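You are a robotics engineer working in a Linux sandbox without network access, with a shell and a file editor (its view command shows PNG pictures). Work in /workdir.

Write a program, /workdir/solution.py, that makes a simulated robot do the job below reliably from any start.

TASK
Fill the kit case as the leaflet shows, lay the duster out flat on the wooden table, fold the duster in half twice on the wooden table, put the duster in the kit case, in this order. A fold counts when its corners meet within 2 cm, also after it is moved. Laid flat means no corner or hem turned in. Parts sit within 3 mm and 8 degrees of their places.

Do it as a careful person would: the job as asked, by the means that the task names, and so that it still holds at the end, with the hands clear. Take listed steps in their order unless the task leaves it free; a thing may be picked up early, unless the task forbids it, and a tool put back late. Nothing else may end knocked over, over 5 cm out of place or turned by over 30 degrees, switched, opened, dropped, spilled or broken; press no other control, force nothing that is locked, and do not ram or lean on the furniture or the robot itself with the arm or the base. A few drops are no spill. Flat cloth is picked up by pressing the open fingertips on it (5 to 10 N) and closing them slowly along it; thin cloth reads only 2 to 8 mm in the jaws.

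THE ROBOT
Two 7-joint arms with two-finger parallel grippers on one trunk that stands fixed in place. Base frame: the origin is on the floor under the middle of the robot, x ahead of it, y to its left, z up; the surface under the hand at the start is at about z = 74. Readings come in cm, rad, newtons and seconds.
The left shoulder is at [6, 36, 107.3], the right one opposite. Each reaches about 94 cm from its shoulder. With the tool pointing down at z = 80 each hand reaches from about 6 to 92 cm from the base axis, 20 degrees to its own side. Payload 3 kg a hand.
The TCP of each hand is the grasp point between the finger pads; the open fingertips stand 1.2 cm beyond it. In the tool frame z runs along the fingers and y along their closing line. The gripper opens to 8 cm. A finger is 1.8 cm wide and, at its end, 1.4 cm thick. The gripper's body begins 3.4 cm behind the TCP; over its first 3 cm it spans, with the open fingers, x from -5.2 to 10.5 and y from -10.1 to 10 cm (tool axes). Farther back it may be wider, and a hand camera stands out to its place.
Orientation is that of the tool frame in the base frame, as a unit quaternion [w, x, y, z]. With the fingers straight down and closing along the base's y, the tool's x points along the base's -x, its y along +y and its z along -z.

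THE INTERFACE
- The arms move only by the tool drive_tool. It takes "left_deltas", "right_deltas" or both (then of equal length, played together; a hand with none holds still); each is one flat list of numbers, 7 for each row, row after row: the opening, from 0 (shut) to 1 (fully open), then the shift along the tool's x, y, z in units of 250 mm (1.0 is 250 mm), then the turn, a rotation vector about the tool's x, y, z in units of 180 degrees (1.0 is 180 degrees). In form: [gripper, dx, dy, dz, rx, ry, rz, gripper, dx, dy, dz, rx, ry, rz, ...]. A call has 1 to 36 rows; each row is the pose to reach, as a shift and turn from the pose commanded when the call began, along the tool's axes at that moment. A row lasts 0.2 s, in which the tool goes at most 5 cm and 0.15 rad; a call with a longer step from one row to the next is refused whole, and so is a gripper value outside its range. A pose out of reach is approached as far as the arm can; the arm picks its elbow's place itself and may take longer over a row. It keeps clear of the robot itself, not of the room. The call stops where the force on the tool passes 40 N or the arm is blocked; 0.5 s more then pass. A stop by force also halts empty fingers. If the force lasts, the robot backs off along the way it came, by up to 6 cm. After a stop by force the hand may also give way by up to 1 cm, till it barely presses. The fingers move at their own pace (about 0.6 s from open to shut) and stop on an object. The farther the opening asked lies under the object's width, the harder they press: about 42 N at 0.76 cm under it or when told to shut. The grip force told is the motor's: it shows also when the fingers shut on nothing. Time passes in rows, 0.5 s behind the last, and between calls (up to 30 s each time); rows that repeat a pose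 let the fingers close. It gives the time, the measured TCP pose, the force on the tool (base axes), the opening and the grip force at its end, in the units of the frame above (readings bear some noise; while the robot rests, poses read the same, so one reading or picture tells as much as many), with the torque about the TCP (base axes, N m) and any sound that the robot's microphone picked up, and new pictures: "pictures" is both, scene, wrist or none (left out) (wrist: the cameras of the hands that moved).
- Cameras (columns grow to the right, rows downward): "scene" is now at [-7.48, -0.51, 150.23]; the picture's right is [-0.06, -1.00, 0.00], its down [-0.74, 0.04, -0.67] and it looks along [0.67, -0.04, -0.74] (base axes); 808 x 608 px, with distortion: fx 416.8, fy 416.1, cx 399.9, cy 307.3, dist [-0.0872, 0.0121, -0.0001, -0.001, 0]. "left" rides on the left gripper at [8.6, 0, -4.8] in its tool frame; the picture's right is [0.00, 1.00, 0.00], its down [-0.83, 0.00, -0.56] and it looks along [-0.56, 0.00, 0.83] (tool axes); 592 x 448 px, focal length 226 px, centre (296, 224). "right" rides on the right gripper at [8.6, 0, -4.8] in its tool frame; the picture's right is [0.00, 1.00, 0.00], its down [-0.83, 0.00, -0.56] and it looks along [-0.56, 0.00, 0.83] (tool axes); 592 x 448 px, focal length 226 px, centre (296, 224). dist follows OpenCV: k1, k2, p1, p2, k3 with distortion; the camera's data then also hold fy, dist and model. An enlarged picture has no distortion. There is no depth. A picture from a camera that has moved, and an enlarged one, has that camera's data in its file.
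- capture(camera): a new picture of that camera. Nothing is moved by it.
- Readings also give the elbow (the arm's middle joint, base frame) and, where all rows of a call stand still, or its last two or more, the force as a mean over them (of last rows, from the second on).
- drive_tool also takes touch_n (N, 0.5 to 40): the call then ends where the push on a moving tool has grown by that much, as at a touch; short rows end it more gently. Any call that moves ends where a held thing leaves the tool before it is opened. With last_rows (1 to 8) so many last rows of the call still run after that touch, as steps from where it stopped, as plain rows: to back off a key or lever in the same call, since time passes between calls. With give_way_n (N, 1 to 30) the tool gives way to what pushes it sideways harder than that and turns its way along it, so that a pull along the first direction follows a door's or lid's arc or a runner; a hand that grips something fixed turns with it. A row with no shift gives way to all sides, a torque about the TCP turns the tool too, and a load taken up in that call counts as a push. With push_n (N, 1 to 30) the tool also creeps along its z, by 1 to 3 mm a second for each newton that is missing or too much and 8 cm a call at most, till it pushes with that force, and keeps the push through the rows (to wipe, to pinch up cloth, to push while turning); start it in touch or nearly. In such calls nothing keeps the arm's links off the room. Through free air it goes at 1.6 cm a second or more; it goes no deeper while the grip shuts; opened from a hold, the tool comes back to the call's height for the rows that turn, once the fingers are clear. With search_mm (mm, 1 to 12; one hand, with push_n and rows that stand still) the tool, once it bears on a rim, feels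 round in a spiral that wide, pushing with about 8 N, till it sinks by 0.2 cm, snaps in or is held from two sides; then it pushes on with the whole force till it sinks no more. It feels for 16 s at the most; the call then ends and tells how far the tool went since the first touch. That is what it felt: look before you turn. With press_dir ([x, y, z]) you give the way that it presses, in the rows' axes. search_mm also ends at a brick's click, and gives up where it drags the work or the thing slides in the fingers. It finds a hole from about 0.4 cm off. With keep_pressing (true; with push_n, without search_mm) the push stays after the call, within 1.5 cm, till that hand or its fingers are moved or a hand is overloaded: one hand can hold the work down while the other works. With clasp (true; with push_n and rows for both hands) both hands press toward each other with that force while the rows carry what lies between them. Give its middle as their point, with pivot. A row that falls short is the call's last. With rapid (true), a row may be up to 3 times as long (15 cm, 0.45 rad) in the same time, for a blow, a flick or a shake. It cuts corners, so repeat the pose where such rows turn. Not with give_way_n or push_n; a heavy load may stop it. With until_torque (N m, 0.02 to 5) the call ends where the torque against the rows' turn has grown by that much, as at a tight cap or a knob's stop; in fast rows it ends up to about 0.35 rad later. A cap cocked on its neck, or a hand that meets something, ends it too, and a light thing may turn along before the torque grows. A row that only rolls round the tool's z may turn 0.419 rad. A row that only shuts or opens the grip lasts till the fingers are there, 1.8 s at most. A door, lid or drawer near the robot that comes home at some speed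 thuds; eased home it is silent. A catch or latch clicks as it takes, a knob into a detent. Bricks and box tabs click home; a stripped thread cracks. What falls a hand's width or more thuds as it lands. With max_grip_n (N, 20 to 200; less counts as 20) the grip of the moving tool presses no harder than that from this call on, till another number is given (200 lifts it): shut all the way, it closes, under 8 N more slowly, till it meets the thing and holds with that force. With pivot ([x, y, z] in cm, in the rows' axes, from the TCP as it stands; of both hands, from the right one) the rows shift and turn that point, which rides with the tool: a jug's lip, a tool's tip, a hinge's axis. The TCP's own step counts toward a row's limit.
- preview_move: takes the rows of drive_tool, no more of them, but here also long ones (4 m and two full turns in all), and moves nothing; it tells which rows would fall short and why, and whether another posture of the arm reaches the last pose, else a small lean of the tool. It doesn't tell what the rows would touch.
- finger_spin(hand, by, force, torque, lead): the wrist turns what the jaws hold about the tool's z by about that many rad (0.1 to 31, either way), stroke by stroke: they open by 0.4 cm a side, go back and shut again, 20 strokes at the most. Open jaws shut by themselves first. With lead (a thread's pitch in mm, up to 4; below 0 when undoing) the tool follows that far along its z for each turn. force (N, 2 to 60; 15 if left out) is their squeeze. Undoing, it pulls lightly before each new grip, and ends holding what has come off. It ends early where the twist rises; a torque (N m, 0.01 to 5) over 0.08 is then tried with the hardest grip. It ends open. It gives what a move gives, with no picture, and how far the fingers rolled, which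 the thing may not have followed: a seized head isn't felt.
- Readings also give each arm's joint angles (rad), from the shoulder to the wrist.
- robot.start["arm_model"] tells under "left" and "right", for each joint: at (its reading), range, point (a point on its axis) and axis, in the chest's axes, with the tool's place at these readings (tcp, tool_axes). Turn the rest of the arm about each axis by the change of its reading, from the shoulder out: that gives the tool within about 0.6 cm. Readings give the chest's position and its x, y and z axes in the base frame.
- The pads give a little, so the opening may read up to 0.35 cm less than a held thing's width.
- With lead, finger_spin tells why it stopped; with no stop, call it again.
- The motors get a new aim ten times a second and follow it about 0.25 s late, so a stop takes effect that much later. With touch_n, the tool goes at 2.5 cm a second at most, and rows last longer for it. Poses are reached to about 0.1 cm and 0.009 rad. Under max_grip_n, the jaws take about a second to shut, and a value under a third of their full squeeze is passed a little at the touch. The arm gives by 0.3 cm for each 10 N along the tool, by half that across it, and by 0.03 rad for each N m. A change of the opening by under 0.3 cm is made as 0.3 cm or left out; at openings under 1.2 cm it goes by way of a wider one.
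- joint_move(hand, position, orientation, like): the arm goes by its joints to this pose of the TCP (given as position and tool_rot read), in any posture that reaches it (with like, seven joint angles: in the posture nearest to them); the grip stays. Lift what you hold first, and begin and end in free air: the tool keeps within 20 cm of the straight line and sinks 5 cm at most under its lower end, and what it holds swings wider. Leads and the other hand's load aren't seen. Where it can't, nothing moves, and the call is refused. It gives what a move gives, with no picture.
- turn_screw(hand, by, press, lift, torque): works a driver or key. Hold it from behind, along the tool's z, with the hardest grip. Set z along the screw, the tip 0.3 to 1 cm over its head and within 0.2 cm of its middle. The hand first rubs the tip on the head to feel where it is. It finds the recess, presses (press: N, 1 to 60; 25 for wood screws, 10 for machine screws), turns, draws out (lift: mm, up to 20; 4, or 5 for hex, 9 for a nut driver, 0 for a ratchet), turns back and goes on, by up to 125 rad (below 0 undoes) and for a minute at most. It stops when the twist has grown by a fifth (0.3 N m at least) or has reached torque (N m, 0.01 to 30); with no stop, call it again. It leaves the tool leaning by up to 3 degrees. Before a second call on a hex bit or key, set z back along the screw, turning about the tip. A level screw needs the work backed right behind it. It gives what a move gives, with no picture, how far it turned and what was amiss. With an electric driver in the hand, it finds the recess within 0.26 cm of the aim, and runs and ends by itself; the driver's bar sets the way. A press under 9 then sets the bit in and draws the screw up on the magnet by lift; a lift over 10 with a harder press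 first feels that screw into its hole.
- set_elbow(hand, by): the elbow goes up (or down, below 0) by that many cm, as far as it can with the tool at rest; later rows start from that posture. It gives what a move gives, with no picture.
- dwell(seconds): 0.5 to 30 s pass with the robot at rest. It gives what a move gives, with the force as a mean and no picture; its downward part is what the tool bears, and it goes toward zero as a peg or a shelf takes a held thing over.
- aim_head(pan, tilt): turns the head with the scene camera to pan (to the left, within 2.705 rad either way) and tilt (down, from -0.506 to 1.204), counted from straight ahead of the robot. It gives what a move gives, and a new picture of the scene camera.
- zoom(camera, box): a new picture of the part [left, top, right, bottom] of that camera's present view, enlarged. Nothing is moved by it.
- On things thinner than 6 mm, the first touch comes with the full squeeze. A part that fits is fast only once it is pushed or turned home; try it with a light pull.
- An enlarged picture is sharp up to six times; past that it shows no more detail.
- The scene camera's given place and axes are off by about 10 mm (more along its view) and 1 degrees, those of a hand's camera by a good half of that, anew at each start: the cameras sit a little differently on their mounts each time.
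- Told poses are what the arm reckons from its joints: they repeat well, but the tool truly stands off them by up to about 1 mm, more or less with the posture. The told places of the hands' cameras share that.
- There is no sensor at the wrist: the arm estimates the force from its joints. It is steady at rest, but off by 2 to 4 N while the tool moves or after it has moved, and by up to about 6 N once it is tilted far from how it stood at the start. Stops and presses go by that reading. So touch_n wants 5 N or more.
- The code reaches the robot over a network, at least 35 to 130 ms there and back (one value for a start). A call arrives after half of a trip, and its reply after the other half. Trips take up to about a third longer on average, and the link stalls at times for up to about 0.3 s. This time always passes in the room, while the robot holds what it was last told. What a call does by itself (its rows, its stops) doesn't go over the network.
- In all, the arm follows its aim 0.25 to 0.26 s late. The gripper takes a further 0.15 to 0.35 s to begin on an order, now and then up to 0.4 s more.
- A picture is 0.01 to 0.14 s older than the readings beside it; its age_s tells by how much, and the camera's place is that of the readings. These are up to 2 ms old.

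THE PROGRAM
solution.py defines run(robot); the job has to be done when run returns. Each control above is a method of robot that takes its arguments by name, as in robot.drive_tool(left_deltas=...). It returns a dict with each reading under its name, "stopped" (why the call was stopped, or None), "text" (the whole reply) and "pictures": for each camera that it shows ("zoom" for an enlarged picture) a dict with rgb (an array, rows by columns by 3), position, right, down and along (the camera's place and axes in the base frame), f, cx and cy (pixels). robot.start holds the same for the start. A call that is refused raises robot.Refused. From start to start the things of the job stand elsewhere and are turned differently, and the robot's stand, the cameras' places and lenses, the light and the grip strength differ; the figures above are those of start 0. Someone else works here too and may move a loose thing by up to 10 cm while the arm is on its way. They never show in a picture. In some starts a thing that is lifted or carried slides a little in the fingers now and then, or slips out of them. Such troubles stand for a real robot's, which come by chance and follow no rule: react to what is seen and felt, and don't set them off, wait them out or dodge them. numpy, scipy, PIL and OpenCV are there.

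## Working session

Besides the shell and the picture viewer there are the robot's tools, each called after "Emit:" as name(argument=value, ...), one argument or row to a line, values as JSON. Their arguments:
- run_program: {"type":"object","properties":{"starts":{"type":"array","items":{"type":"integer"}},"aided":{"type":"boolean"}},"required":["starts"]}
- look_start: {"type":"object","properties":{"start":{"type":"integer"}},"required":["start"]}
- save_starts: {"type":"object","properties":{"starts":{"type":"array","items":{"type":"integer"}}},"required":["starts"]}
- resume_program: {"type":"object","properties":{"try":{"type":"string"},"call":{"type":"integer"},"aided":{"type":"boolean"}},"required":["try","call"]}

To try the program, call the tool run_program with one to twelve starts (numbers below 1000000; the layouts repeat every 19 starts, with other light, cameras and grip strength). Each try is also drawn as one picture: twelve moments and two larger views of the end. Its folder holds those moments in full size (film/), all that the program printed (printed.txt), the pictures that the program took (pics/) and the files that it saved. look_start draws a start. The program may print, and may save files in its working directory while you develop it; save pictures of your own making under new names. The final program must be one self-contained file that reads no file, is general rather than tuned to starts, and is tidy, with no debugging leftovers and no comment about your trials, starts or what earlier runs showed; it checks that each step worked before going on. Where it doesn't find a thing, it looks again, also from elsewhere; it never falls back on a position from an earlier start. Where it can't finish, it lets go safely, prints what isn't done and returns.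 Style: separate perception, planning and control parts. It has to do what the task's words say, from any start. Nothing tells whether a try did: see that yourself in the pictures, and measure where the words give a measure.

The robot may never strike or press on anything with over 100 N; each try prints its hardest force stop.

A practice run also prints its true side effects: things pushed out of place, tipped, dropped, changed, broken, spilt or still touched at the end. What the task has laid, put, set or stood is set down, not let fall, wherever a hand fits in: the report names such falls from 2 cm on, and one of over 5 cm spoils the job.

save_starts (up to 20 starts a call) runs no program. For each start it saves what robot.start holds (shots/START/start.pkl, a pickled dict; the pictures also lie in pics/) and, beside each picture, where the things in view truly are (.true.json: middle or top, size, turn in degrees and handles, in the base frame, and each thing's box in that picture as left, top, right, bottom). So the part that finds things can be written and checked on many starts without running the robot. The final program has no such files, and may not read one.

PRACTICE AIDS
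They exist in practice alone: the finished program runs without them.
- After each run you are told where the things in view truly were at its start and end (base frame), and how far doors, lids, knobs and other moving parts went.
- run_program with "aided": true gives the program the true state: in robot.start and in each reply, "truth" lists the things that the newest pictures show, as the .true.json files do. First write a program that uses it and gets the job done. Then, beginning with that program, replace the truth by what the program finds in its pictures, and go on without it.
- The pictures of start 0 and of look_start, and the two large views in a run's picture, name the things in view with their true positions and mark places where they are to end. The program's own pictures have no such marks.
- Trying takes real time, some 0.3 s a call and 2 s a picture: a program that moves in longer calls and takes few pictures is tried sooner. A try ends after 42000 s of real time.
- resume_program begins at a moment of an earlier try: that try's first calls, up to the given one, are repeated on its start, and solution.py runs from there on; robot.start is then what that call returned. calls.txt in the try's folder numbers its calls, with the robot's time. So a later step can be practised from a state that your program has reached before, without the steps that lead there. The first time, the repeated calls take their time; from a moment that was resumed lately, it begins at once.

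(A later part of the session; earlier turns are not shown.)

```bash
cd /workdir; wc -l src/*.py; ls runs | tail -5; cat src/f_parts.py
```

```text
   110 src/a_geometry.py
   120 src/b_pictures.py
   171 src/c_case.py
    83 src/d_table.py
   144 src/e_sheet.py
   197 src/f_parts.py
   204 src/g_room.py
   528 src/h_plan_duster.py
   187 src/i_plan_kit.py
   180 src/k_arms.py
   136 src/m_place.py
   209 src/n_kit.py
   401 src/p_duster.py
    13 src/z_run.py
  2683 total
080_start2
080_start3
080_start5
080_start7
080_start9


class Kind:
    """A part of the kit: its size, the heights at which it may be taken, and its bands of colour.

    A band is (colour, lower height, upper height, half width); the part is sought by the first.
    Where the bands don't tell its ends apart when it lies, marks (colour, height) do.
    """

    def __init__(self, name, half, height, grips, bands, marks=()):
        self.name, self.half, self.height, self.grips = name, np.array(half), height, grips
        self.bands, self.marks, self.round = bands, marks, half[0] == half[1]

    def section(self, half_width):
        """Points round a band, and the outward normals there."""
        if self.round:
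            normals = np.array([at(heading(angle), 0) for angle in range(0, 360, 12)])
            return normals * half_width, normals
        normals = np.repeat([at(heading(angle), 0) for angle in range(0, 360, 90)], 7, axis=0)
        along = np.cross(UP, normals) * np.tile(np.linspace(-0.97, 0.97, 7), 4)[:, None]
        return (normals + along) * [half_width, self.half[1], 0], normals


# In the order of the leaflet's steps.
KINDS = [Kind("bottle", (1.55, 1.55), 8.6, (5.8, 6.2),
              [("red", 6.65, 8.45, 0.87), ("red", 4.8, 5.8, 1.55), ("white", 0.0, 4.8, 1.55)]),
         Kind("tube", (1.2, 1.2), 8.6, (6.0, 7.4),
              [("green", 5.25, 8.4, 1.22), ("white", 0.55, 5.25, 1.2), ("green", 0.0, 0.55, 1.2)]),
         Kind("tin", (1.85, 1.85), 5.6, (4.4, 5.0),
              [("yellow", 3.05, 5.6, 1.87), ("white", 0.65, 3.05, 1.85), ("yellow", 0.0, 0.65, 1.85)]),
         Kind("brush", (0.95, 0.95), 7.6, (4.7, 5.2),
              [("black", 0.0, 4.75, 0.92), (None, 5.75, 7.15, 0.88)], [("white", 5.25), ("brown", 6.6)]),
         Kind("cartridge", (2.9, 0.85), 6.6, (4.6, 5.7),
              [("orange", 0.1, 6.4, 2.9)], [("white", 4.8), ("orange", 1.6)])]


class Part:
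    """A part, with the place of its foot and its axes; the last of them runs from its foot to its top."""

    def __init__(self, kind, foot, axes):
        self.kind, self.foot, self.axes = kind, np.array(foot, float), axes
        self.tilt = float(np.degrees(np.arccos(np.clip(axes[2, 2], -1, 1))))
        self.middle = self.place([0, 0, kind.height / 2])

    def place(self, local):
        return self.foot + np.asarray(local, float) @ self.axes.T

    def corners(self):
        (x, y), height = self.kind.half, self.kind.height
        return self.place(list(itertools.product((-x, x), (-y, y), (0, height))))

    def width(self, way):
        return 2 * self.kind.half[0] if self.kind.round else float(np.ptp(self.corners() @ way))

    def shifted(self, shift):
        return Part(self.kind, self.foot + shift, self.axes)

    def turned(self, turn, pivot):
        return Part(self.kind, pivot + turn @ (self.foot - pivot), turn @ self.axes)

    def gripped(self, pose):
        """The part as it lies between the pads when the hand has closed on it."""
        closing, axis = pose.axes[:, 1], self.axes[:, 2]
        part = self.turned(about(np.cross(closing, axis), np.degrees(np.arcsin(closing @ axis))), pose.position)
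        return part.shifted(closing * (closing @ (pose.position - part.foot)))

    def carried(self, before, after):
        """The part after the hand that holds it has gone from one pose to another."""
        return self.turned(after.axes @ before.axes.T, before.position).shifted(after.position - before.position)

    def bring(self, pose, goal):
        """The pose to which the hand that holds the part must go to bring it to `goal`."""
        turn = goal.axes @ self.axes.T
        return Pose.from_axes(goal.foot + turn @ (pose.position - self.foot), turn @ pose.axes)

    def edges(self, eye):
        """For each band, points on its outline as seen from `eye` and normals that point out of it."""
        eye, outlines = (eye - self.foot) @ self.axes, []
        for _, low, high, half_width in self.kind.bands:
            ring, out = self.kind.section(half_width)
            facing = ((eye - ring) * out).sum(1) / np.linalg.norm((eye - ring)[:, :2], axis=1)
            pieces = []
            for z, way, is_end in ((low, -1, low < 0.2), (high, 1, high > self.kind.height - 0.5)):
                far = is_end and (eye[2] - z) * way > 0
                shown = facing < 0.1 if far else facing > 0.15
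                pieces.append((ring[shown] + UP * z, np.cross(UP, out[shown]), out[shown] if far else way * UP))
            heights = np.outer(np.arange(low + 0.35, high - 0.2, 0.45), UP)
            aside = unit(np.cross(UP, eye))
            if self.kind.round:
                toward = min(half_width / np.linalg.norm(eye[:2]), 0.9)
                ring = half_width * (np.outer([-1, 1], aside) * np.sqrt(1 - toward ** 2) + at(unit(eye[:2]), 0) * toward)
            angles = ring @ aside / ((eye - ring)[:, :2] @ unit(eye[:2]))
            pieces += [(ring[angles.argmin()] + heights, UP, -aside), (ring[angles.argmax()] + heights, UP, aside)]
            points, tangents, outward = (np.vstack([np.broadcast_to(piece[k], piece[0].shape) for piece in pieces])
                                         for k in range(3))
            normals = np.cross(tangents, points - eye)
            normals *= (np.sign((normals * outward).sum(1)) / np.linalg.norm(normals, axis=1))[:, None]
            outlines.append((self.place(points), normals @ self.axes.T))
        return outlines


# For each colour: its hues in glare and in shade, and how far off a hue no longer counts.
COLOURS = {"red": ((0.8, -0.14), (1.4, -0.1), 0.35), "green": ((-0.3, -0.33), (-0.8, -0.7), 0.4),
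           "yellow": ((0.23, -0.8), (0.27, -2.5), 0.38), "orange": ((0.54, -0.42), (0.78, -1.1), 0.28),
           "white": ((0.04, -0.1), (0.11, -0.17), 0.22), "brown": ((0.22, -0.33), (0.4, -0.55), 0.22)}


def likeness(rgb, colour):
    """How like a colour the pixels are, from 0 to 1."""
    if colour == "black":
        return np.clip(np.log(70 / (brightness(rgb) + 1)) / 0.8, 0, 1)
    pale, deep, reach = (np.float32(value) for value in COLOURS[colour])
    off, way = hues(rgb) - pale, deep - pale
    off -= np.clip(off @ way / (way @ way), 0, 1)[..., None] * way
    return np.clip(1.2 * (1 - np.linalg.norm(off, axis=-1) / reach), 0, 1)


def colour_match(picture, part, shifts):
    """For each shift of the part, how well the edges of its bands part their colours from others."""
    steps = []
    for (colour, low, high, _), (points, normals) in zip(part.kind.bands, part.edges(picture.position)):
        if colour and high - low > 1:
            inside, outside = (picture.project(points + normals * out + shifts[:, None]) for out in (-0.28, 0.3))
            steps.append((likeness(picture.sample(inside), colour) - likeness(picture.sample(outside), colour))
                         * picture.shows(outside))
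    marks = [likeness(picture.sample(picture.project(
        part.place([0, 0, height]) + UP * 0.8 * part.kind.half[1] + shifts[:, None])), colour)
        for colour, height in part.kind.marks if part.tilt > 45]
    return np.hstack(steps).mean(1) * (0.6 + 0.4 * np.hstack(marks).mean(1) if marks else 1)


def best_match(picture, parts, shifts):
    """The part that matches the picture best after one of the shifts, and its match."""
    matches = np.array([colour_match(picture, part, shifts) for part in parts])
    which, shift = np.unravel_index(matches.argmax(), matches.shape)
    return parts[which].shifted(shifts[shift]), float(matches.max())


def grid(step, *spans):
    """All sums of multiples of `step` along the spans, which reach both ways."""
    lines = [np.outer(np.arange(-int(length / step), int(length / step) + 1) * step, unit(span))
             for span in spans for length in [np.linalg.norm(span)]]
    return np.array([sum(shifts) for shifts in itertools.product(*lines)])


def fit_part(picture, part, turn):
    """The part, slid on its floor and turned by about `turn` degrees at most, so that its edges fit the picture."""
    for reach in (0.4, 0.25, 0.15):
        points, normals = (np.vstack(arrays) for arrays in zip(*part.edges(picture.position)))
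        pixels, across, scale, strength = trace_edges(picture, picture.rgb, points, normals, reach, signed=False)
        local = (points - part.foot) @ part.axes

        def moved(q):
            return part.turned(about(UP, q[2] * turn), part.middle).shifted(at(q / 2, 0))

        def misfit(q):
            off = ((picture.project(moved(q).place(local)) - pixels) * across).sum(1) / scale
            return np.r_[off * np.clip(strength / 8, 0, 1) / (reach / 4), q]

        part = moved(optimize.least_squares(misfit, np.zeros(3), loss="cauchy").x)
    return part


def attitudes(kind, lying):
    """The part at the origin, in the attitudes in which it may rest there."""
    if not lying:
        return [Part(kind, np.zeros(3), about(UP, yaw)) for yaw in range(0, 1 if kind.round else 180, 10)]
    parts = [Part(kind, np.zeros(3), about(UP, yaw) @ about([1, 0, 0], 90)) for yaw in range(0, 360, 12)]
    return [part.shifted(UP * kind.half[1] - part.place([0, 0, np.mean(kind.bands[0][1:3])])) for part in parts]


def find_near(picture, expected, reach=1.5):
    """The part on its floor within `reach` cm of where it is expected, and how well it matches."""
    turn = 0 if expected.kind.round and expected.tilt < 45 else 15
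    parts = [expected.turned(about(UP, angle), expected.middle) for angle in range(-turn, turn + 1, 5)]
    part, match = best_match(picture, parts, grid(0.2, (reach, 0, 0), (0, reach, 0)))
    return fit_part(picture, part, turn / 2), match


def find_part(picture, kind, table, case, lying=False):
    """The best match for a part that stands or lies on the table or in the tray, and how good it is."""
    colour, low, high, half_width = kind.bands[0]
    if colour == "black":
        picture = picture.painted(case.dark_things(), WOOD / 2)
    z = TABLE_Z + (kind.half[1] if lying else (low + high) / 2)
    plan = Plan(picture, (table.front, table.right), (table.back, table.left), z, 0.3)
    like = np.float32(likeness(plan.rgb, colour) * (plan.seen & ~table.hidden(picture.position, plan.places, z)))
    blobs = cv2.GaussianBlur(like, (0, 0), max(2.2, 1.2 * half_width)) - cv2.GaussianBlur(like, (0, 0), 12)
    peaks = (blobs == ndimage.maximum_filter(blobs, 13)) & (blobs > 0.025)
    found = [(None, 0.0)]
    for place in plan.places[peaks][np.argsort(-blobs[peaks])[:6]]:
        on_rack = picture.on_level(picture.project(at(place, z)), z + RACK_Z - TABLE_Z)
        place = on_rack if case.floor(on_rack) == RACK_Z else place
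        parts = [part.shifted(at(place, case.floor(place))) for part in attitudes(kind, lying)]
        found.append(best_match(picture, parts, grid(0.3, (2.7, 0, 0), (0, 2.7, 0))))
    part, match = max(found, key=lambda pair: pair[1])
    return find_near(picture, part, 0.3) if part else (None, 0.0)
```

```bash
cd /workdir; cat src/i_plan_kit.py src/n_kit.py
```

```text
EXIT = 9.5                           # how far a part is lifted, to clear the others


def part_solid(part):
    if part.kind.round and part.tilt < 10:
        return Post(part.foot, part.kind.half[0], part.foot[2] + part.kind.height)
    return Solid.box(part.middle, [*part.kind.half, part.kind.height / 2], part.axes)


def climb(table, pose, up):
    """Poses that lead up from a pose, and away from the wall as far as the window sill needs."""
    poses = []
    for height in np.linspace(0, up, max(int(np.ceil(up / 3.2)), 1) + 1)[1:]:
        _, y, z = pose.shifted(UP * height).place(HAND_BODY).T
        nearest = y[z > SILL_HEIGHTS[0] - 1].min(initial=np.inf)
        poses.append(pose.shifted([0, max(table.right + SILL_DEPTH + 1 - nearest, 0), height]))
    return poses


class Transfer:
    """A plan to take a part with the hand at `grasp`, and to bring it to `goal`."""
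    MARGIN = 1.8                     # how much wider than the part the fingers come down on it

    def __init__(self, part, grasp, goal=None):
        self.part, self.grasp, self.goal = part, grasp, goal
        self.in_socket = goal is not None and goal.tilt < 45 and goal.foot[2] > TRAY_Z + 0.5
        self.width = part.width(grasp.axes[:, 1])
        off_centre = abs(grasp.axes[:, 1] @ np.cross(part.axes[:, 2], np.cross(grasp.position - part.foot,
                                                                               part.axes[:, 2])))
        self.opening = min(self.width + self.MARGIN + 2 * off_centre, FULL_OPENING)

    def corrected(self, part):
        """The same plan for the part where it really is."""
        return Transfer(part, self.part.bring(self.grasp, part), self.goal)


class KitPlanner:
    """Works out how the right hand takes a part and brings it to its socket."""
    PITCHES = (0, -8, -15, -22, -30, -38, 10, 20, 32, 44)
    ROOMY = 1.6                      # more clearance than this is of no further use

    def __init__(self, table, case, loose, seated, failed):
        self.table, self.case, self.loose, self.failed = table, case, loose, failed
        self.parts = loose + [self.seat(kind) for kind in seated]

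    def seat(self, kind, turn=0.0):
        """The part as it stands in its socket."""
        return Part(kind, self.case.socket(kind.name, SOCKET_Z), about(UP, self.case.yaw + turn))

    def seats(self, kind):
        return [self.seat(kind, turn) for turn in range(0, 360, 30 if kind.round else 180)]

    def obstacles(self, kind=None):
        return fixtures(self.table) + case_solids(self.case) + [
            part_solid(part) for part in self.parts if part.kind is not kind]

    def cost(self, obstacles, pose, opening):
        """How awkward it is to come down to a pose; infinite if the hand doesn't fit."""
        if not (reaches("right", pose) and reaches("right", pose.shifted(UP * EXIT))):
            return np.inf
        room = min(clearance(obstacles, pose, opening), self.ROOMY)
        for higher in climb(self.table, pose, EXIT) if room > 0.25 else ():
            _, aside, up = higher.position - pose.position
            room = min(room, clearance(obstacles, higher, opening), 0.9 + up / 4 - aside)
        tried = sum(dist(pose.position, other.position) < 1 and dist(pose.axes, other.axes) < 0.1
                    for other in self.failed)
        return np.inf if room < 0.25 else 3 * (self.ROOMY - room) ** 2 + strain("right", pose) + 4 * tried

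    def allows(self, plan):
        return self.cost(self.obstacles(plan.part.kind), plan.grasp, plan.opening) < np.inf

    def grasp_choices(self, part):
        """For each way of holding a standing part, (cost, pose) of the grasps that give it."""
        kind, yaw = part.kind, bearing(part.axes[:, 0])
        rolls = (0,) if 46 < dist(part.foot[:2], SHOULDER["right"][:2]) < 74 else (0, -9, 9)
        for pitch, height in itertools.product(self.PITCHES, kind.grips):
            site, cost = part.place([0, 0, height]), abs(pitch) / 25 + (height - kind.grips[0]) / 3
            lean = np.radians(pitch)
            if (kind.height - height) * np.cos(lean) + 0.8 * abs(np.sin(lean)) > 3.05:
                continue
            elif kind.round:
                yield [(cost + abs(roll) / 4, Pose(site, turn, pitch, roll))
                       for turn in range(0, 360, 15) for roll in rolls]
            else:
                for (more, skew), flip in itertools.product(((0, 90), (0.5, 0), (2, 72), (2, 108)), (0, 180)):
                    yield [(cost + more, Pose(site, yaw + skew + flip, pitch))]

    def lying_choices(self, part):
        """The same for a part that lies. A hand that leans toward its top can stand it up."""
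        kind, yaw = part.kind, bearing(part.axes[:, 2])
        heights = (kind.height - 1.2, kind.height - 2.4, kind.height / 2)
        for pitch, height, flip in itertools.product((0, -20, 20, 32, 44), heights, (0, 180)):
            site = part.place([0, 0, height])
            aside = np.cross(UP, part.axes[:, 2]) * (FULL_OPENING - Transfer.MARGIN - 2 * kind.half[0]) / 2
            poses = [(abs(skew) / 9 + abs(shift) + abs(roll) / 6,
                      Pose(site + aside * shift, yaw + flip + skew, pitch, roll))
                     for skew, shift, roll in ((0, 0, 0), (-18, 0, 0), (18, 0, 0), (0, -1, 0), (0, 1, 0),
                                               *itertools.product([0], (-1, 1), (-12, 12) if kind.round else ()))]
            yield [(cost + abs(pitch) / 50, max(pose, resting(pose, 5.0, self.case.floor(site) + 0.2),
                                                key=lambda pose: pose.position[2])) for cost, pose in poses]

    def grasps(self, part):
        """(cost, pose) of the best grasp for each way in which the hand can hold the part."""
        obstacles = self.obstacles(part.kind)
        best = (min(((cost + self.cost(obstacles, pose, Transfer(part, pose).opening), pose)
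                     for cost, pose in choices), key=lambda choice: choice[0])
                for choices in (self.lying_choices if part.tilt > 45 else self.grasp_choices)(part))
        return [(cost, pose) for cost, pose in best if cost < np.inf]

    def spare_goals(self, part, lying=False):
        """The part at each free spot beside the case, in the attitudes in which it may be left there."""
        kind = part.kind
        spots = [self.case.place([x, CASE_HALF[1] + y], TABLE_Z) for x, y in ((0, 9), (-7, 9), (0, 15), (-7, 17))]
        spots = [spot for spot in spots
                 if all(dist(spot[:2], other.middle[:2]) > 7 for other in self.loose if other.kind is not kind)]
        if lying:
            turned = [part.turned(about(UP, yaw - bearing(part.axes[:, 2])), part.middle) for yaw in (0, 30)]
            return [goal.shifted(spot + UP * (part.middle[2] - self.case.floor(part.middle)) - goal.middle)
                    for goal in turned for spot in spots[2:]]
        return [goal.shifted(spot - goal.foot) for goal in self.seats(kind) for spot in spots]

    def best_transfer(self, part, grasps, goals):
        """(cost, plan) of the least awkward transfer to one of the goals."""
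        obstacles, best = self.obstacles(part.kind), (np.inf, None)
        for (cost, grasp), goal in itertools.product(sorted(grasps, key=lambda choice: choice[0]), goals):
            if part.gripped(grasp).axes[:, 2] @ -grasp.axes[:, 2] < 0.3 and goal.tilt < 45:
                continue             # the hand would have to lie level
            plan, put = Transfer(part, grasp, goal), part.gripped(grasp).bring(grasp, goal)
            cost += abs(wrist_turn("right", put) - wrist_turn("right", grasp)) / 400
            if cost < best[0]:
                best = min(best, (cost + self.cost(obstacles, put, plan.width + 0.8), plan), key=lambda pair: pair[0])
        return best

    def transfer(self, part):
        """The plan that brings the part to its socket, or else to a spot where it is easier to take."""
        grasps = self.grasps(part)
        cost, plan = self.best_transfer(part, grasps, self.seats(part.kind) if part.tilt < 45 else [])
        other_cost, other = self.best_transfer(part, grasps, self.spare_goals(part) if cost > 5 else [])
        if other_cost + 3 < cost:
            return other
        return plan or self.best_transfer(part, grasps, self.spare_goals(part, True) if part.tilt > 45 else [])[1]

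    def can_slide(self, part, shift):
        """Whether a lying part meets nothing and stays on its floor when it is shifted."""
        obstacles, points = self.obstacles(part.kind), part.place(
            box_points([*-part.kind.half, 0], [*part.kind.half, part.kind.height]))
        start, *later = (min(obstacle.distance(points + shift * share) for obstacle in obstacles)
                         for share in np.linspace(0, 1, 6))
        return (min(later) > min(start, 0.3) - 0.15 and self.table.holds(points + shift, 0.5).all()
                and self.case.floor(part.middle + shift) == self.case.floor(part.middle))

    def stroke(self, part, site, shift):
        """The pose from which shut fingertips best press on a site of the part and slide by `shift`, or None."""
        obstacles = self.obstacles(part.kind)
        poses = [Pose(site, yaw, pitch) for yaw in range(0, 360, 15) for pitch in (0, -12, -22, -30, 15, 30)]
        poses = [pose.shifted(site - pose.place([-0.9 * np.sign(pose.angles[1]), 0, FINGERTIP])) for pose in poses]
        cost, pose = min(((abs(pose.angles[1]) / 15 + self.cost(obstacles, pose, 0.0)
                           + self.cost(obstacles, pose.shifted(shift), 0.0), pose) for pose in poses),
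                         key=lambda choice: choice[0])
        return pose if cost < np.inf else None

    def nudge(self, part):
        """(pose, shift) of a stroke that draws a lying part toward the nearest spot where it can be taken, or None.

        Across its axis a round part rolls: half as far as the fingertips go, and only a little at a time.
        """
        kind, axis, aside = part.kind, part.axes[:, 2], np.cross(UP, part.axes[:, 2])
        for along, across in cheapest((np.hypot(along, across * (2.5 if kind.round else 1)), (along, across))
                                      for along in (0, -4, 4, -7, 7, -11, 11, -15, 15)
                                      for across in (0, -2, 2, -4, 4, -7, 7))[1:]:
            shift = axis * along + aside * across
            if self.can_slide(part, shift) and self.transfer(part.shifted(shift)):
                site = part.place([0, 0, 3.0]) + UP * kind.half[1]
                if kind.round and across:
                    site, shift = site - aside * np.sign(across) * 0.4, (shift + aside * across) * 1.2 / abs(across)
                pose = self.stroke(part, site, shift)
                if pose:
                    return pose, shift
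        return None

    def make_way_for(self, part):
        """The plan that takes the nearest neighbour of a part that is hemmed in to a spare spot, or None."""
        neighbours = cheapest((dist(other.middle, part.middle), other) for other in self.loose if other is not part)
        return next(filter(None, (self.best_transfer(other, self.grasps(other), self.spare_goals(other))[1]
                                  for other in neighbours if dist(other.middle, part.middle) < 16)), None)


class KitWork:
    """Stands the parts in their sockets, in the order of the leaflet's steps."""
    GRIP_FORCE = 25
    FOUND, SURE = 0.4, 0.58          # matches from which a part is looked at closely, and no longer sought

    def __init__(self, place):
        self.place, self.arms, self.eyes, self.table = place, place.arms, place.eyes, place.table
        self.loose, self.seated = {}, []
        self.failed = []             # grasps that didn't bring up their part
        self.grip = None             # the part in the hand and the hand's pose, when it was taken

    def planner(self, kind=None):
        """A planner for the table as it was last seen; the arm keeps clear of all but the part of this kind."""
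        planner = KitPlanner(self.table, self.place.case, list(self.loose.values()), self.seated, self.failed)
        self.arms.obstacles = planner.obstacles(kind)
        return planner

    def empty_sockets(self):
        return [kind.name for kind in KINDS if kind not in self.seated]

    # ---- looking

    def find_parts(self, thorough):
        """Looks from one side after another till the case and the loose parts are found."""
        best = {kind: (None, self.FOUND) for kind in KINDS if kind not in self.seated}
        measured = False
        for picture in self.place.case_views():
            measured = measured or self.place.remeasure_case(picture, self.empty_sockets())
            for kind, lying in itertools.product(best, (False, True)):
                if best[kind][1] < self.SURE or thorough:
                    found = find_part(picture.above_fingers(), kind, self.table, self.place.case, lying)
                    best[kind] = max(best[kind], found, key=lambda pair: pair[1])
            if measured and not thorough and all(match > self.SURE for _, match in best.values()):
                break
        if not measured:
            raise Unfinished("the kit case can't be found again")
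        self.loose = {kind: part for kind, (part, _) in best.items() if part}

    def look_closely(self, expected):
        """The part as an enlarged picture shows it near where it is expected, and its match."""
        return find_near(self.eyes.enlarge("right", self.eyes.look("right"), expected.corners(), 1.5), expected)

    def aim(self, plan):
        """Takes the open hand above the part; returns the plan corrected by a close look, or None."""
        for _ in range(3):
            if not (plan and self.place.hop(climb(self.table, plan.grasp, EXIT)[-1], plan.opening)):
                break
            part, match = self.look_closely(plan.part)
            if match < (self.FOUND if part.tilt < 45 else 0.2):
                break
            self.loose[part.kind] = part
            planner = self.planner(part.kind)
            if planner.allows(plan.corrected(part)):
                return plan.corrected(part)
            plan = planner.transfer(part) if plan.in_socket else planner.best_transfer(
                part, planner.grasps(part), [plan.goal])[1]
        return None

    # ---- taking and letting go

    def follow(self, poses, **options):
        return self.arms.move(*({"right": pose} for pose in poses), **options)

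    def held(self):
        """The part in the hand, where it should be now."""
        part, pose = self.grip
        return part.carried(pose, self.arms.pose("right"))

    def holds(self):
        arms = self.arms
        return arms.opening["right"] == 0 and arms.width("right") > 1.0 and "left the tool" not in (arms.stopped or "")

    def withdraw(self):
        return self.follow(climb(self.table, self.arms.pose("right"), EXIT), pace=1.6)

    def take(self, plan):
        """Comes down on the part, grips it and lifts it clear of the others; True if the hand holds it."""
        arms, way = self.arms, climb(self.table, plan.grasp, EXIT)[::-1]
        if self.follow(way, pace=2.0):
            self.follow([plan.grasp], pace=0.5, touch_n=8)
        if dist(arms.pose("right").position, plan.grasp.position) < 1.0:
            arms.jaws(["right"], 0.0, max_grip_n=self.GRIP_FORCE)
            if abs(arms.width("right") - plan.width) < 0.5:
                self.grip = plan.part.gripped(arms.pose("right")), arms.pose("right")
                self.withdraw()
                return self.holds()
            arms.jaws(["right"], plan.opening)
        self.failed.append(plan.grasp)
        self.withdraw()
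        return False

    def nudge(self, press, shift):
        """Presses the shut fingertips on a lying part, and draws it along."""
        way = climb(self.table, press, EXIT)[::-1]
        if self.place.hop(way[0], 0.0) and self.follow(way, pace=2.0):
            self.follow([press.shifted(UP * -1.0)], pace=0.4, touch_n=6)
            now = self.arms.pose("right")
            if dist(now.position, press.position) < 0.7:
                shares = np.r_[0, 0, np.linspace(0, 1, 5 + int(np.linalg.norm(shift) / 0.6)), 1]
                self.arms.press([{"right": now.shifted(shift * share)} for share in shares],
                                [{"right": 0.0}] * len(shares), 6)
            self.withdraw()

    def let_go(self):
        self.arms.jaws(["right"], min(self.arms.width("right") + 0.9, FULL_OPENING))
        self.grip = None
        self.withdraw()

    # ---- putting down

    def hover(self, goal):
        """Brings the held part above its goal; True if it is still in the hand there."""
        return self.place.hop(self.held().bring(self.arms.pose("right"), goal).shifted(UP * 7.1)) and self.holds()

    def lower(self, goal, floor):
        """Lowers the held part toward its goal, from a little above `floor` on by touch."""
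        put = self.held().bring(self.arms.pose("right"), goal)
        self.follow([put.shifted(UP * (floor + 2.2 - goal.foot[2]))], pace=1.5)
        self.follow([put.shifted(UP * -0.6)], pace=0.25, touch_n=6)

    def push(self, force, **options):
        self.arms.press([self.arms.poses(["right"])] * 6, [{"right": 0.0}] * 6, force, **options)

    def insert(self, goal):
        """Puts the held part in its socket, and pushes it home; False if it doesn't go in."""
        planner, empty = self.planner(goal.kind), self.empty_sockets()
        if not self.hover(goal):
            return False
        picture = self.eyes.enlarge("right", self.eyes.look("right"), self.place.case.rack_corners(), 0.8)
        case = refine_case(picture, self.place.case, empty)
        if not case or dist(case.middle, self.place.case.middle) > 0.8:
            return False
        self.place.case = case
        goal = self.planner(goal.kind).seat(goal.kind, bearing(goal.axes[:, 0]) - planner.case.yaw)
        self.lower(goal, RACK_Z)
        if self.held().foot[2] > RACK_Z - 0.2:
            self.push(8, search_mm=4)
        for force in (12, 30):
            if SOCKET_Z + 0.12 < self.held().foot[2] < RACK_Z - 0.2:
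                self.push(force)
        if self.held().foot[2] > RACK_Z - 0.7:
            self.withdraw()
            return False
        self.let_go()
        return self.press_home(goal)

    def press_home(self, part):
        """Feels for the top of a part in its socket, and presses on it if it stands proud; True if it is home."""
        arms = self.arms
        home = Pose(part.place([0, 0, part.kind.height + FINGERTIP]), arms.pose("right").yaw)
        if not self.follow([home.shifted(UP * 3.2)], pace=2.0, opening=0.0):
            return False
        self.follow([home.shifted(UP * -0.5)], pace=0.25, touch_n=6)
        for force in (15, 30):
            if 0.2 < arms.pose("right").position[2] - home.position[2] < 2.0:
                self.push(force)
        proud = arms.pose("right").position[2] - home.position[2]
        self.withdraw()
        return abs(proud) < 0.3

    def set_down(self, goal):
        """Stands the held part on the table."""
        if self.hover(goal):
            self.lower(goal, TABLE_Z)
            self.let_go()

    def set_aside(self):
        """Stands the held part on a spare spot."""
        planner = self.planner(self.held().kind)
        plan = planner.best_transfer(self.held(), [(0.0, self.arms.pose("right"))], planner.spare_goals(self.held()))[1]
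        if plan:
            self.set_down(plan.goal)

    # ---- the whole

    def fit(self, kind):
        """Gets one part into its socket."""
        thorough = False
        for _ in range(20):
            self.planner()
            self.find_parts(thorough)
            part, planner = self.loose.get(kind), self.planner()
            plan = part and planner.transfer(part)
            stroke = part and not plan and part.tilt > 45 and planner.nudge(part)
            if stroke:
                self.nudge(*stroke)
                continue
            plan = part and self.aim(plan or planner.make_way_for(part))
            thorough = not plan
            if not (plan and self.take(plan)):
                continue
            if not plan.in_socket:
                self.set_down(plan.goal)
            elif self.insert(plan.goal):
                self.seated.append(kind)
                del self.loose[kind]
                return
            if self.holds():
                self.set_aside()
            if self.holds():
                break
        raise Unfinished(f"the {kind.name} is not in its socket")

    def run(self):
        self.place.make_room_for("right")
        for kind in KINDS:
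            self.fit(kind)
```

```bash
cd /workdir; cat src/k_arms.py src/m_place.py
```

```text
# =====================================================================================
# Control
# =====================================================================================

class Unfinished(Exception):
    """A part of the job can't be done."""


class Arms:
    """Moves the hands through steps in the base frame and keeps the latest readings."""
    ROWS, ROW_TURN = 36, 7.2

    def __init__(self, robot):
        self.robot = robot
        self.readings = dict(robot.start)
        self.opening = {hand: self.width(hand) for hand in HANDS}
        self.obstacles = []
        self.stopped = None

    def pose(self, hand):
        return unwound(hand, Pose.read(self.readings, hand))

    def poses(self, hands=HANDS):
        return {hand: self.pose(hand) for hand in hands}

    def width(self, hand):
        return self.readings[hand + "_gripper_width"]

    def force(self, hand):
        return np.array(self.readings[hand + "_ft_force"])

    def is_at(self, step):
        return all(dist(self.pose(hand).position, pose.position) < 1.2
                   and np.linalg.norm(turn_between(self.pose(hand).axes, pose.axes)) < 0.06
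                   for hand, pose in step.items())

    def deltas(self, rows, openings):
        """The robot's form of steps, each with an opening for every hand."""
        deltas = {}
        for hand, now in self.poses(rows[0]).items():
            turn, deltas[hand + "_deltas"] = np.zeros(3), []
            for row, opening in zip(rows, openings):
                turn = continued(turn, turn_between(now.axes, row[hand].axes))
                deltas[hand + "_deltas"] += map(float, (
                    np.clip(opening[hand] / FULL_OPENING, 0, 1),
                    *(row[hand].position - now.position) @ now.axes / 25, *turn / np.pi))
        return deltas

    def send(self, rows, openings, **options):
        """Drives through short steps in one call; True unless it is stopped."""
        try:
            self.readings.update(self.robot.drive_tool(pictures="none", **self.deltas(rows, openings), **options))
        except self.robot.Refused as refusal:
            self.stopped = f"refused: {refusal}"
            return False
        self.opening.update(openings[-1])
        self.stopped = self.readings["stopped"]
        return not self.stopped

    def press(self, rows, openings, push, **options):
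        """Drives through short steps with the fingertips pressed down; True unless that is stopped."""
        down = np.mean([-UP @ pose.axes for pose in rows[0].values()], axis=0)
        return self.send(rows, openings, push_n=push, press_dir=down.tolist(), **options)

    def move(self, *steps, pace=4.5, opening=None, **options):
        """Takes the hands through steps, `pace` cm a row; True if they arrive.

        The jaws go to `opening`, which may be a dict with a value for each hand.
        """
        hands = [hand for hand in HANDS if any(hand in step for step in steps)]
        for hand in hands:
            self.lift_elbow(hand)
        grip = {hand: self.opening[hand] if opening is None else opening for hand in hands}
        if isinstance(opening, dict):
            grip = {hand: opening[hand] for hand in hands}
        rows = interpolated(self.poses(hands), steps, pace, self.ROW_TURN)
        return all(self.follow(rows[first:first + self.ROWS], grip, options) for first in range(0, len(rows), self.ROWS))

    def follow(self, rows, grip, options):
        """Drives through short steps, and takes them up once more where an arm that touches nothing balks."""
        if not self.send(rows, [grip] * len(rows), **options):
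            if "blocked" not in self.stopped or any(np.linalg.norm(self.force(hand)) > 10 for hand in grip):
                return False
            now = self.poses(grip)
            reached = np.argmin([sum(dist(row[hand].position, now[hand].position) for hand in grip) for row in rows])
            rest = interpolated(now, rows[reached:], 4.5, self.ROW_TURN)[:self.ROWS]
            if not self.send(rest, [grip] * len(rest), **options):
                return False
        return self.is_at(rows[-1])

    def play(self, rows):
        """Drives through (step, opening) rows that lie close together; True unless that is stopped."""
        steps, openings = [self.poses(rows[0][0])], []
        for step, opening in rows:
            fine = interpolated(steps[-1], [step], 4.5, self.ROW_TURN)
            steps, openings = steps + fine, openings + [dict.fromkeys(step, opening)] * len(fine)
        return all(self.send(steps[1:][first:first + self.ROWS], openings[first:first + self.ROWS])
                   for first in range(0, len(openings), self.ROWS))

    def can_reach(self, steps):
        """Whether the robot can take the way through these steps."""
        rows = interpolated(self.poses(), steps, 40.0, 70.0)[:self.ROWS]
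        try:
            reply = self.robot.preview_move(**self.deltas(rows, [self.opening] * len(rows)))
        except self.robot.Refused:
            return False
        return "fall short" not in reply["text"]

    def can_follow(self, steps):
        """Whether the way through these steps is clear of the room, and the robot can take it."""
        moving = {hand for step in steps for hand in step}
        return all(arms_gap(step) > 0.5 and min(clearance(self.obstacles, step[hand], 0.0) for hand in moving) > 0.2
                   for step in interpolated(self.poses(), steps, 3.0, 10.0)[1:]) and self.can_reach(steps)

    def travel(self, goal, onward=(), opening=None):
        """Takes hands through free air to a step, one first if need be, provided they can go onward."""
        routes = [[goal]] + [[{hand: goal[hand]}, goal] for hand in goal if len(goal) > 1]
        route = next((route for route in routes if self.can_follow([*route, *onward])), None)
        return route is not None and self.move(*route, opening=opening)

    def lift_elbow(self, hand):
        """Brings an elbow back up that has wandered aside, so that it stays clear of the room."""
        pose = self.pose(hand)
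        aside = perp(unit((pose.place([0, 0, -20.7]) - SHOULDER[hand])[:2]))
        if pose.position[2] > 81 and abs((self.readings[hand + "_elbow"] - SHOULDER[hand])[:2] @ aside) > 9:
            with contextlib.suppress(self.robot.Refused):
                self.readings.update(self.robot.set_elbow(hand=hand, by=20))

    def is_tangled(self, hand):
        """Whether the upper arm or the forearm has rolled far from where it is with the elbow up."""
        joints = self.readings[hand + "_joint angles"]
        return max(abs(joints[2]), abs(joints[4])) > 1.2

    def untangle(self, hand, pose):
        """Takes an arm by its joints to a pose, with the elbow up and the wrist unwound."""
        azimuth = np.radians(bearing(pose.position - SHOULDER[hand])) * -SIDE[hand]
        roll = azimuth + np.radians(unwound(hand, pose).yaw) * SIDE[hand]
        x, y, z, w = Rotation.from_matrix(pose.axes).as_quat()
        with contextlib.suppress(self.robot.Refused):
            self.readings.update(self.robot.joint_move(
                hand=hand, position=pose.position.tolist(), orientation=[w, x, y, z],
                like=[azimuth, -0.5, 0.0, 2.5, 0.0, 1.1, roll]))

    def jaws(self, hands, opening, rows=1, **options):
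        """Opens or shuts the fingers, evenly over so many rows."""
        return self.send([self.poses(hands)] * rows,
                         [{hand: self.opening[hand] + (opening - self.opening[hand]) * (k + 1) / rows
                           for hand in hands} for k in range(rows)], **options)

    def shift(self, hands, shift, **options):
        return self.move({hand: self.pose(hand).shifted(shift) for hand in hands}, **options)

    def rise(self, hands, z, **options):
        """Lifts those hands straight up that are lower than z."""
        low = {hand: leaned_into_reach(hand, pose.raised_to(z)) for hand, pose in self.poses(hands).items()
               if pose.position[2] < z - 0.5}
        return not low or self.move(low, **options)


class Eyes:
    """Takes pictures with the hands' cameras, corrected for their mounts and colour casts."""

    def __init__(self, robot):
        self.robot = robot
        self.mount = {hand: np.zeros(6) for hand in HANDS}
        self.gains = {}

    def corrected(self, hand, data):
        picture = Picture.read(data).remounted(self.mount[hand])
        return picture.tinted(self.gains.setdefault(hand, wood_gains(picture)))

    def look(self, hand):
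        return self.corrected(hand, self.robot.capture(camera=hand)["pictures"][hand])

    def enlarge(self, hand, picture, points, margin):
        """An enlarged picture of the points and their surroundings, which the present `picture` shows."""
        around = np.vstack([points + at(heading(angle) * margin * 1.4, 0) for angle in range(45, 360, 90)])
        return self.corrected(hand, self.robot.zoom(camera=hand, box=picture.box_round(around))["pictures"]["zoom"])


class Workplace:
    """The robot at its table: surveys it, and takes the hands about it."""
    LOOKOUTS = ((40, -34), (52, -18), (50, -48))
    RACK_VIEWS = {"right": ((-4, 2, 94, 0, 10), (-6, -2, 100, 70, 10), (-6, 3, 100, -80, 10)),
                  "left": ((-12, 20, 104, -30, 0), (-8, 24, 108, -90, 0), (-6, 24, 104, -140, 0))}
    CASE_VIEWS = ((6, -6, -90), (-3, -11, 0), (16, -6, -60), (-3, 16, 0), (-12, 0, -90))

    def __init__(self, robot):
        self.arms, self.eyes = Arms(robot), Eyes(robot)
        self.case = self.table = None

    # ---- getting about

    def park(self, hand):
        """A pose in which a hand is out of the other's way and view."""
        if hand == "left":
            return Pose((34, 42, 112))
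        return Pose((28, -42 if self.case is None else self.case.middle[1] - 13, 114))

    def make_room_for(self, hand):
        other = HANDS[1 - HANDS.index(hand)]
        if not self.arms.is_at({other: self.park(other)}):
            self.go({other: self.park(other)})

    def go(self, goal, onward=(), opening=None):
        """Takes hands to a step by a free way: directly, from above, or from their parking places."""
        arms = self.arms
        over = {hand: leaned_into_reach(hand, pose.raised_to(max(pose.position[2], 104)))
                for hand, pose in goal.items()}
        arms.rise(goal, min(88, *(pose.position[2] for pose in goal.values())))
        if arms.travel(goal, onward, opening):
            return True
        for retreat in (False, True):
            arms.rise(goal, 104)
            for hand in goal if retreat else ():
                arms.travel({hand: self.park(hand)})
                arms.untangle(hand, self.park(hand))
            if arms.travel(over, [goal, *onward], opening) and arms.move(goal):
                return True
        return False

    def approach(self, step, opening, height=84):
        """Takes open hands down on a step from above."""
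        above, near = ({hand: pose.raised_to(z(pose)) for hand, pose in step.items()}
                       for z in (lambda pose: height, lambda pose: pose.position[2] + 2.5))
        return (self.go(above, [step], opening) and self.arms.move(near, pace=3.0)
                and self.arms.move(step, pace=1.3))

    def hop(self, goal, opening=None):
        """Takes the right hand over the things on the table to a pose; True if it arrives."""
        start, middle = self.arms.pose("right"), self.case.place([-3, -4])
        for height in (94, 104):
            up, down = ([leaned_into_reach("right", higher) for higher in climb(
                self.table, pose, height - pose.position[2]) if pose.position[2] < height] for pose in (start, goal))
            leaving, coming = (leaned_into_reach("right", pose.moved_to(at(middle, height))) for pose in (start, goal))
            for detour in ([], [leaving], [coming], [leaving, coming]):
                steps = [{"right": pose} for pose in (*up, *detour, *down[::-1], goal)]
                if self.arms.can_follow(steps):
                    return self.arms.move(*steps, opening=opening)
        return False

    def stand_clear(self):
        """Sets down by touch what a hand may still hold, and takes both hands up."""
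        arms = self.arms
        for hand in HANDS:
            if arms.opening[hand] == 0 and arms.width(hand) > 0.08:
                arms.move({hand: resting(arms.pose(hand), FULL_OPENING, TABLE_Z + 0.5)}, pace=0.5, touch_n=6)
                arms.jaws([hand], min(arms.width(hand) + 2.5, FULL_OPENING))
        arms.rise(HANDS, 96, pace=2.0)

    # ---- surveying

    def case_views(self):
        """Pictures of the case and its surroundings, from one side after another."""
        for x, y, yaw in self.CASE_VIEWS:
            if self.hop(pulled_into_reach("right", Pose(self.case.place([x, y], 109), yaw, 5)), FULL_OPENING):
                yield self.eyes.look("right")

    def remeasure_case(self, picture, empty):
        """Takes up the place of the case from a picture; False if that doesn't show it."""
        rough, match = match_outline(picture.above_fingers(), self.case)
        case = match > 0.55 and refine_case(self.eyes.enlarge("right", picture, rough.rack_corners(), 1.0), rough, empty)
        self.case = case or self.case
        return bool(case)

    def find_case(self):
        for x, y in self.LOOKOUTS:
            self.go({"left": self.park("left"), "right": Pose((x, y, 114))})
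            case, match = match_rack(self.eyes.look("right"), (x - 5, y - 41), (x + 60, y + 34),
                                     0.25, range(-30, 31, 5))
            if match > 0.7:
                return case
        raise Unfinished("the kit case can't be found")

    def overview(self):
        """Pictures of the whole table from both hands."""
        x, y = self.case.middle
        self.go({"left": Pose((x - 3, y + 45, 116), 0, 5),
                 "right": pulled_into_reach("right", Pose((x, y + 3, 112), 0, 10))})
        return {hand: self.eyes.look(hand) for hand in HANDS}

    def rack_views(self, hand):
        """Traced pictures of the empty rack from several sides."""
        views = []
        self.make_room_for(hand)
        for x, y, z, yaw, pitch in self.RACK_VIEWS[hand]:
            pose = Pose(self.case.place([ROW_X + x, y], z), yaw, pitch)
            self.arms.move({hand: pulled_into_reach(hand, pose)})
            views.append(self.rack_view(hand, self.eyes.look(hand)))
        return views

    def rack_view(self, hand, picture):
        picture = self.eyes.enlarge(hand, picture, self.case.rack_corners(), 2.0)
        return picture, trace_rack(picture, self.case)

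    def survey(self):
        """Finds the case and the table, and how the cameras sit on the hands."""
        for _ in range(3):
            self.eyes.mount = {hand: np.zeros(6) for hand in HANDS}
            self.case = self.find_case()
            overview = self.overview()
            views = {"right": [self.rack_view("right", overview["right"])] + self.rack_views("right"),
                     "left": self.rack_views("left")}
            views = {hand: [view for view in views[hand] if view[1]] for hand in HANDS}
            if len(views["right"]) < 3 or len(views["left"]) < 2:
                continue
            right, self.case, misfit = calibrate(views["right"], self.case)
            left, _, other_misfit = calibrate(views["left"], self.case, fixed=True)
            self.eyes.mount = {"left": left, "right": right}
            self.table = Table([overview[hand].remounted(self.eyes.mount[hand]) for hand in HANDS])
            if self.table.found and max(misfit, other_misfit) < 0.04:
                self.arms.obstacles = fixtures(self.table) + case_solids(self.case)
                return
        raise Unfinished("the table and the case can't be measured")
```

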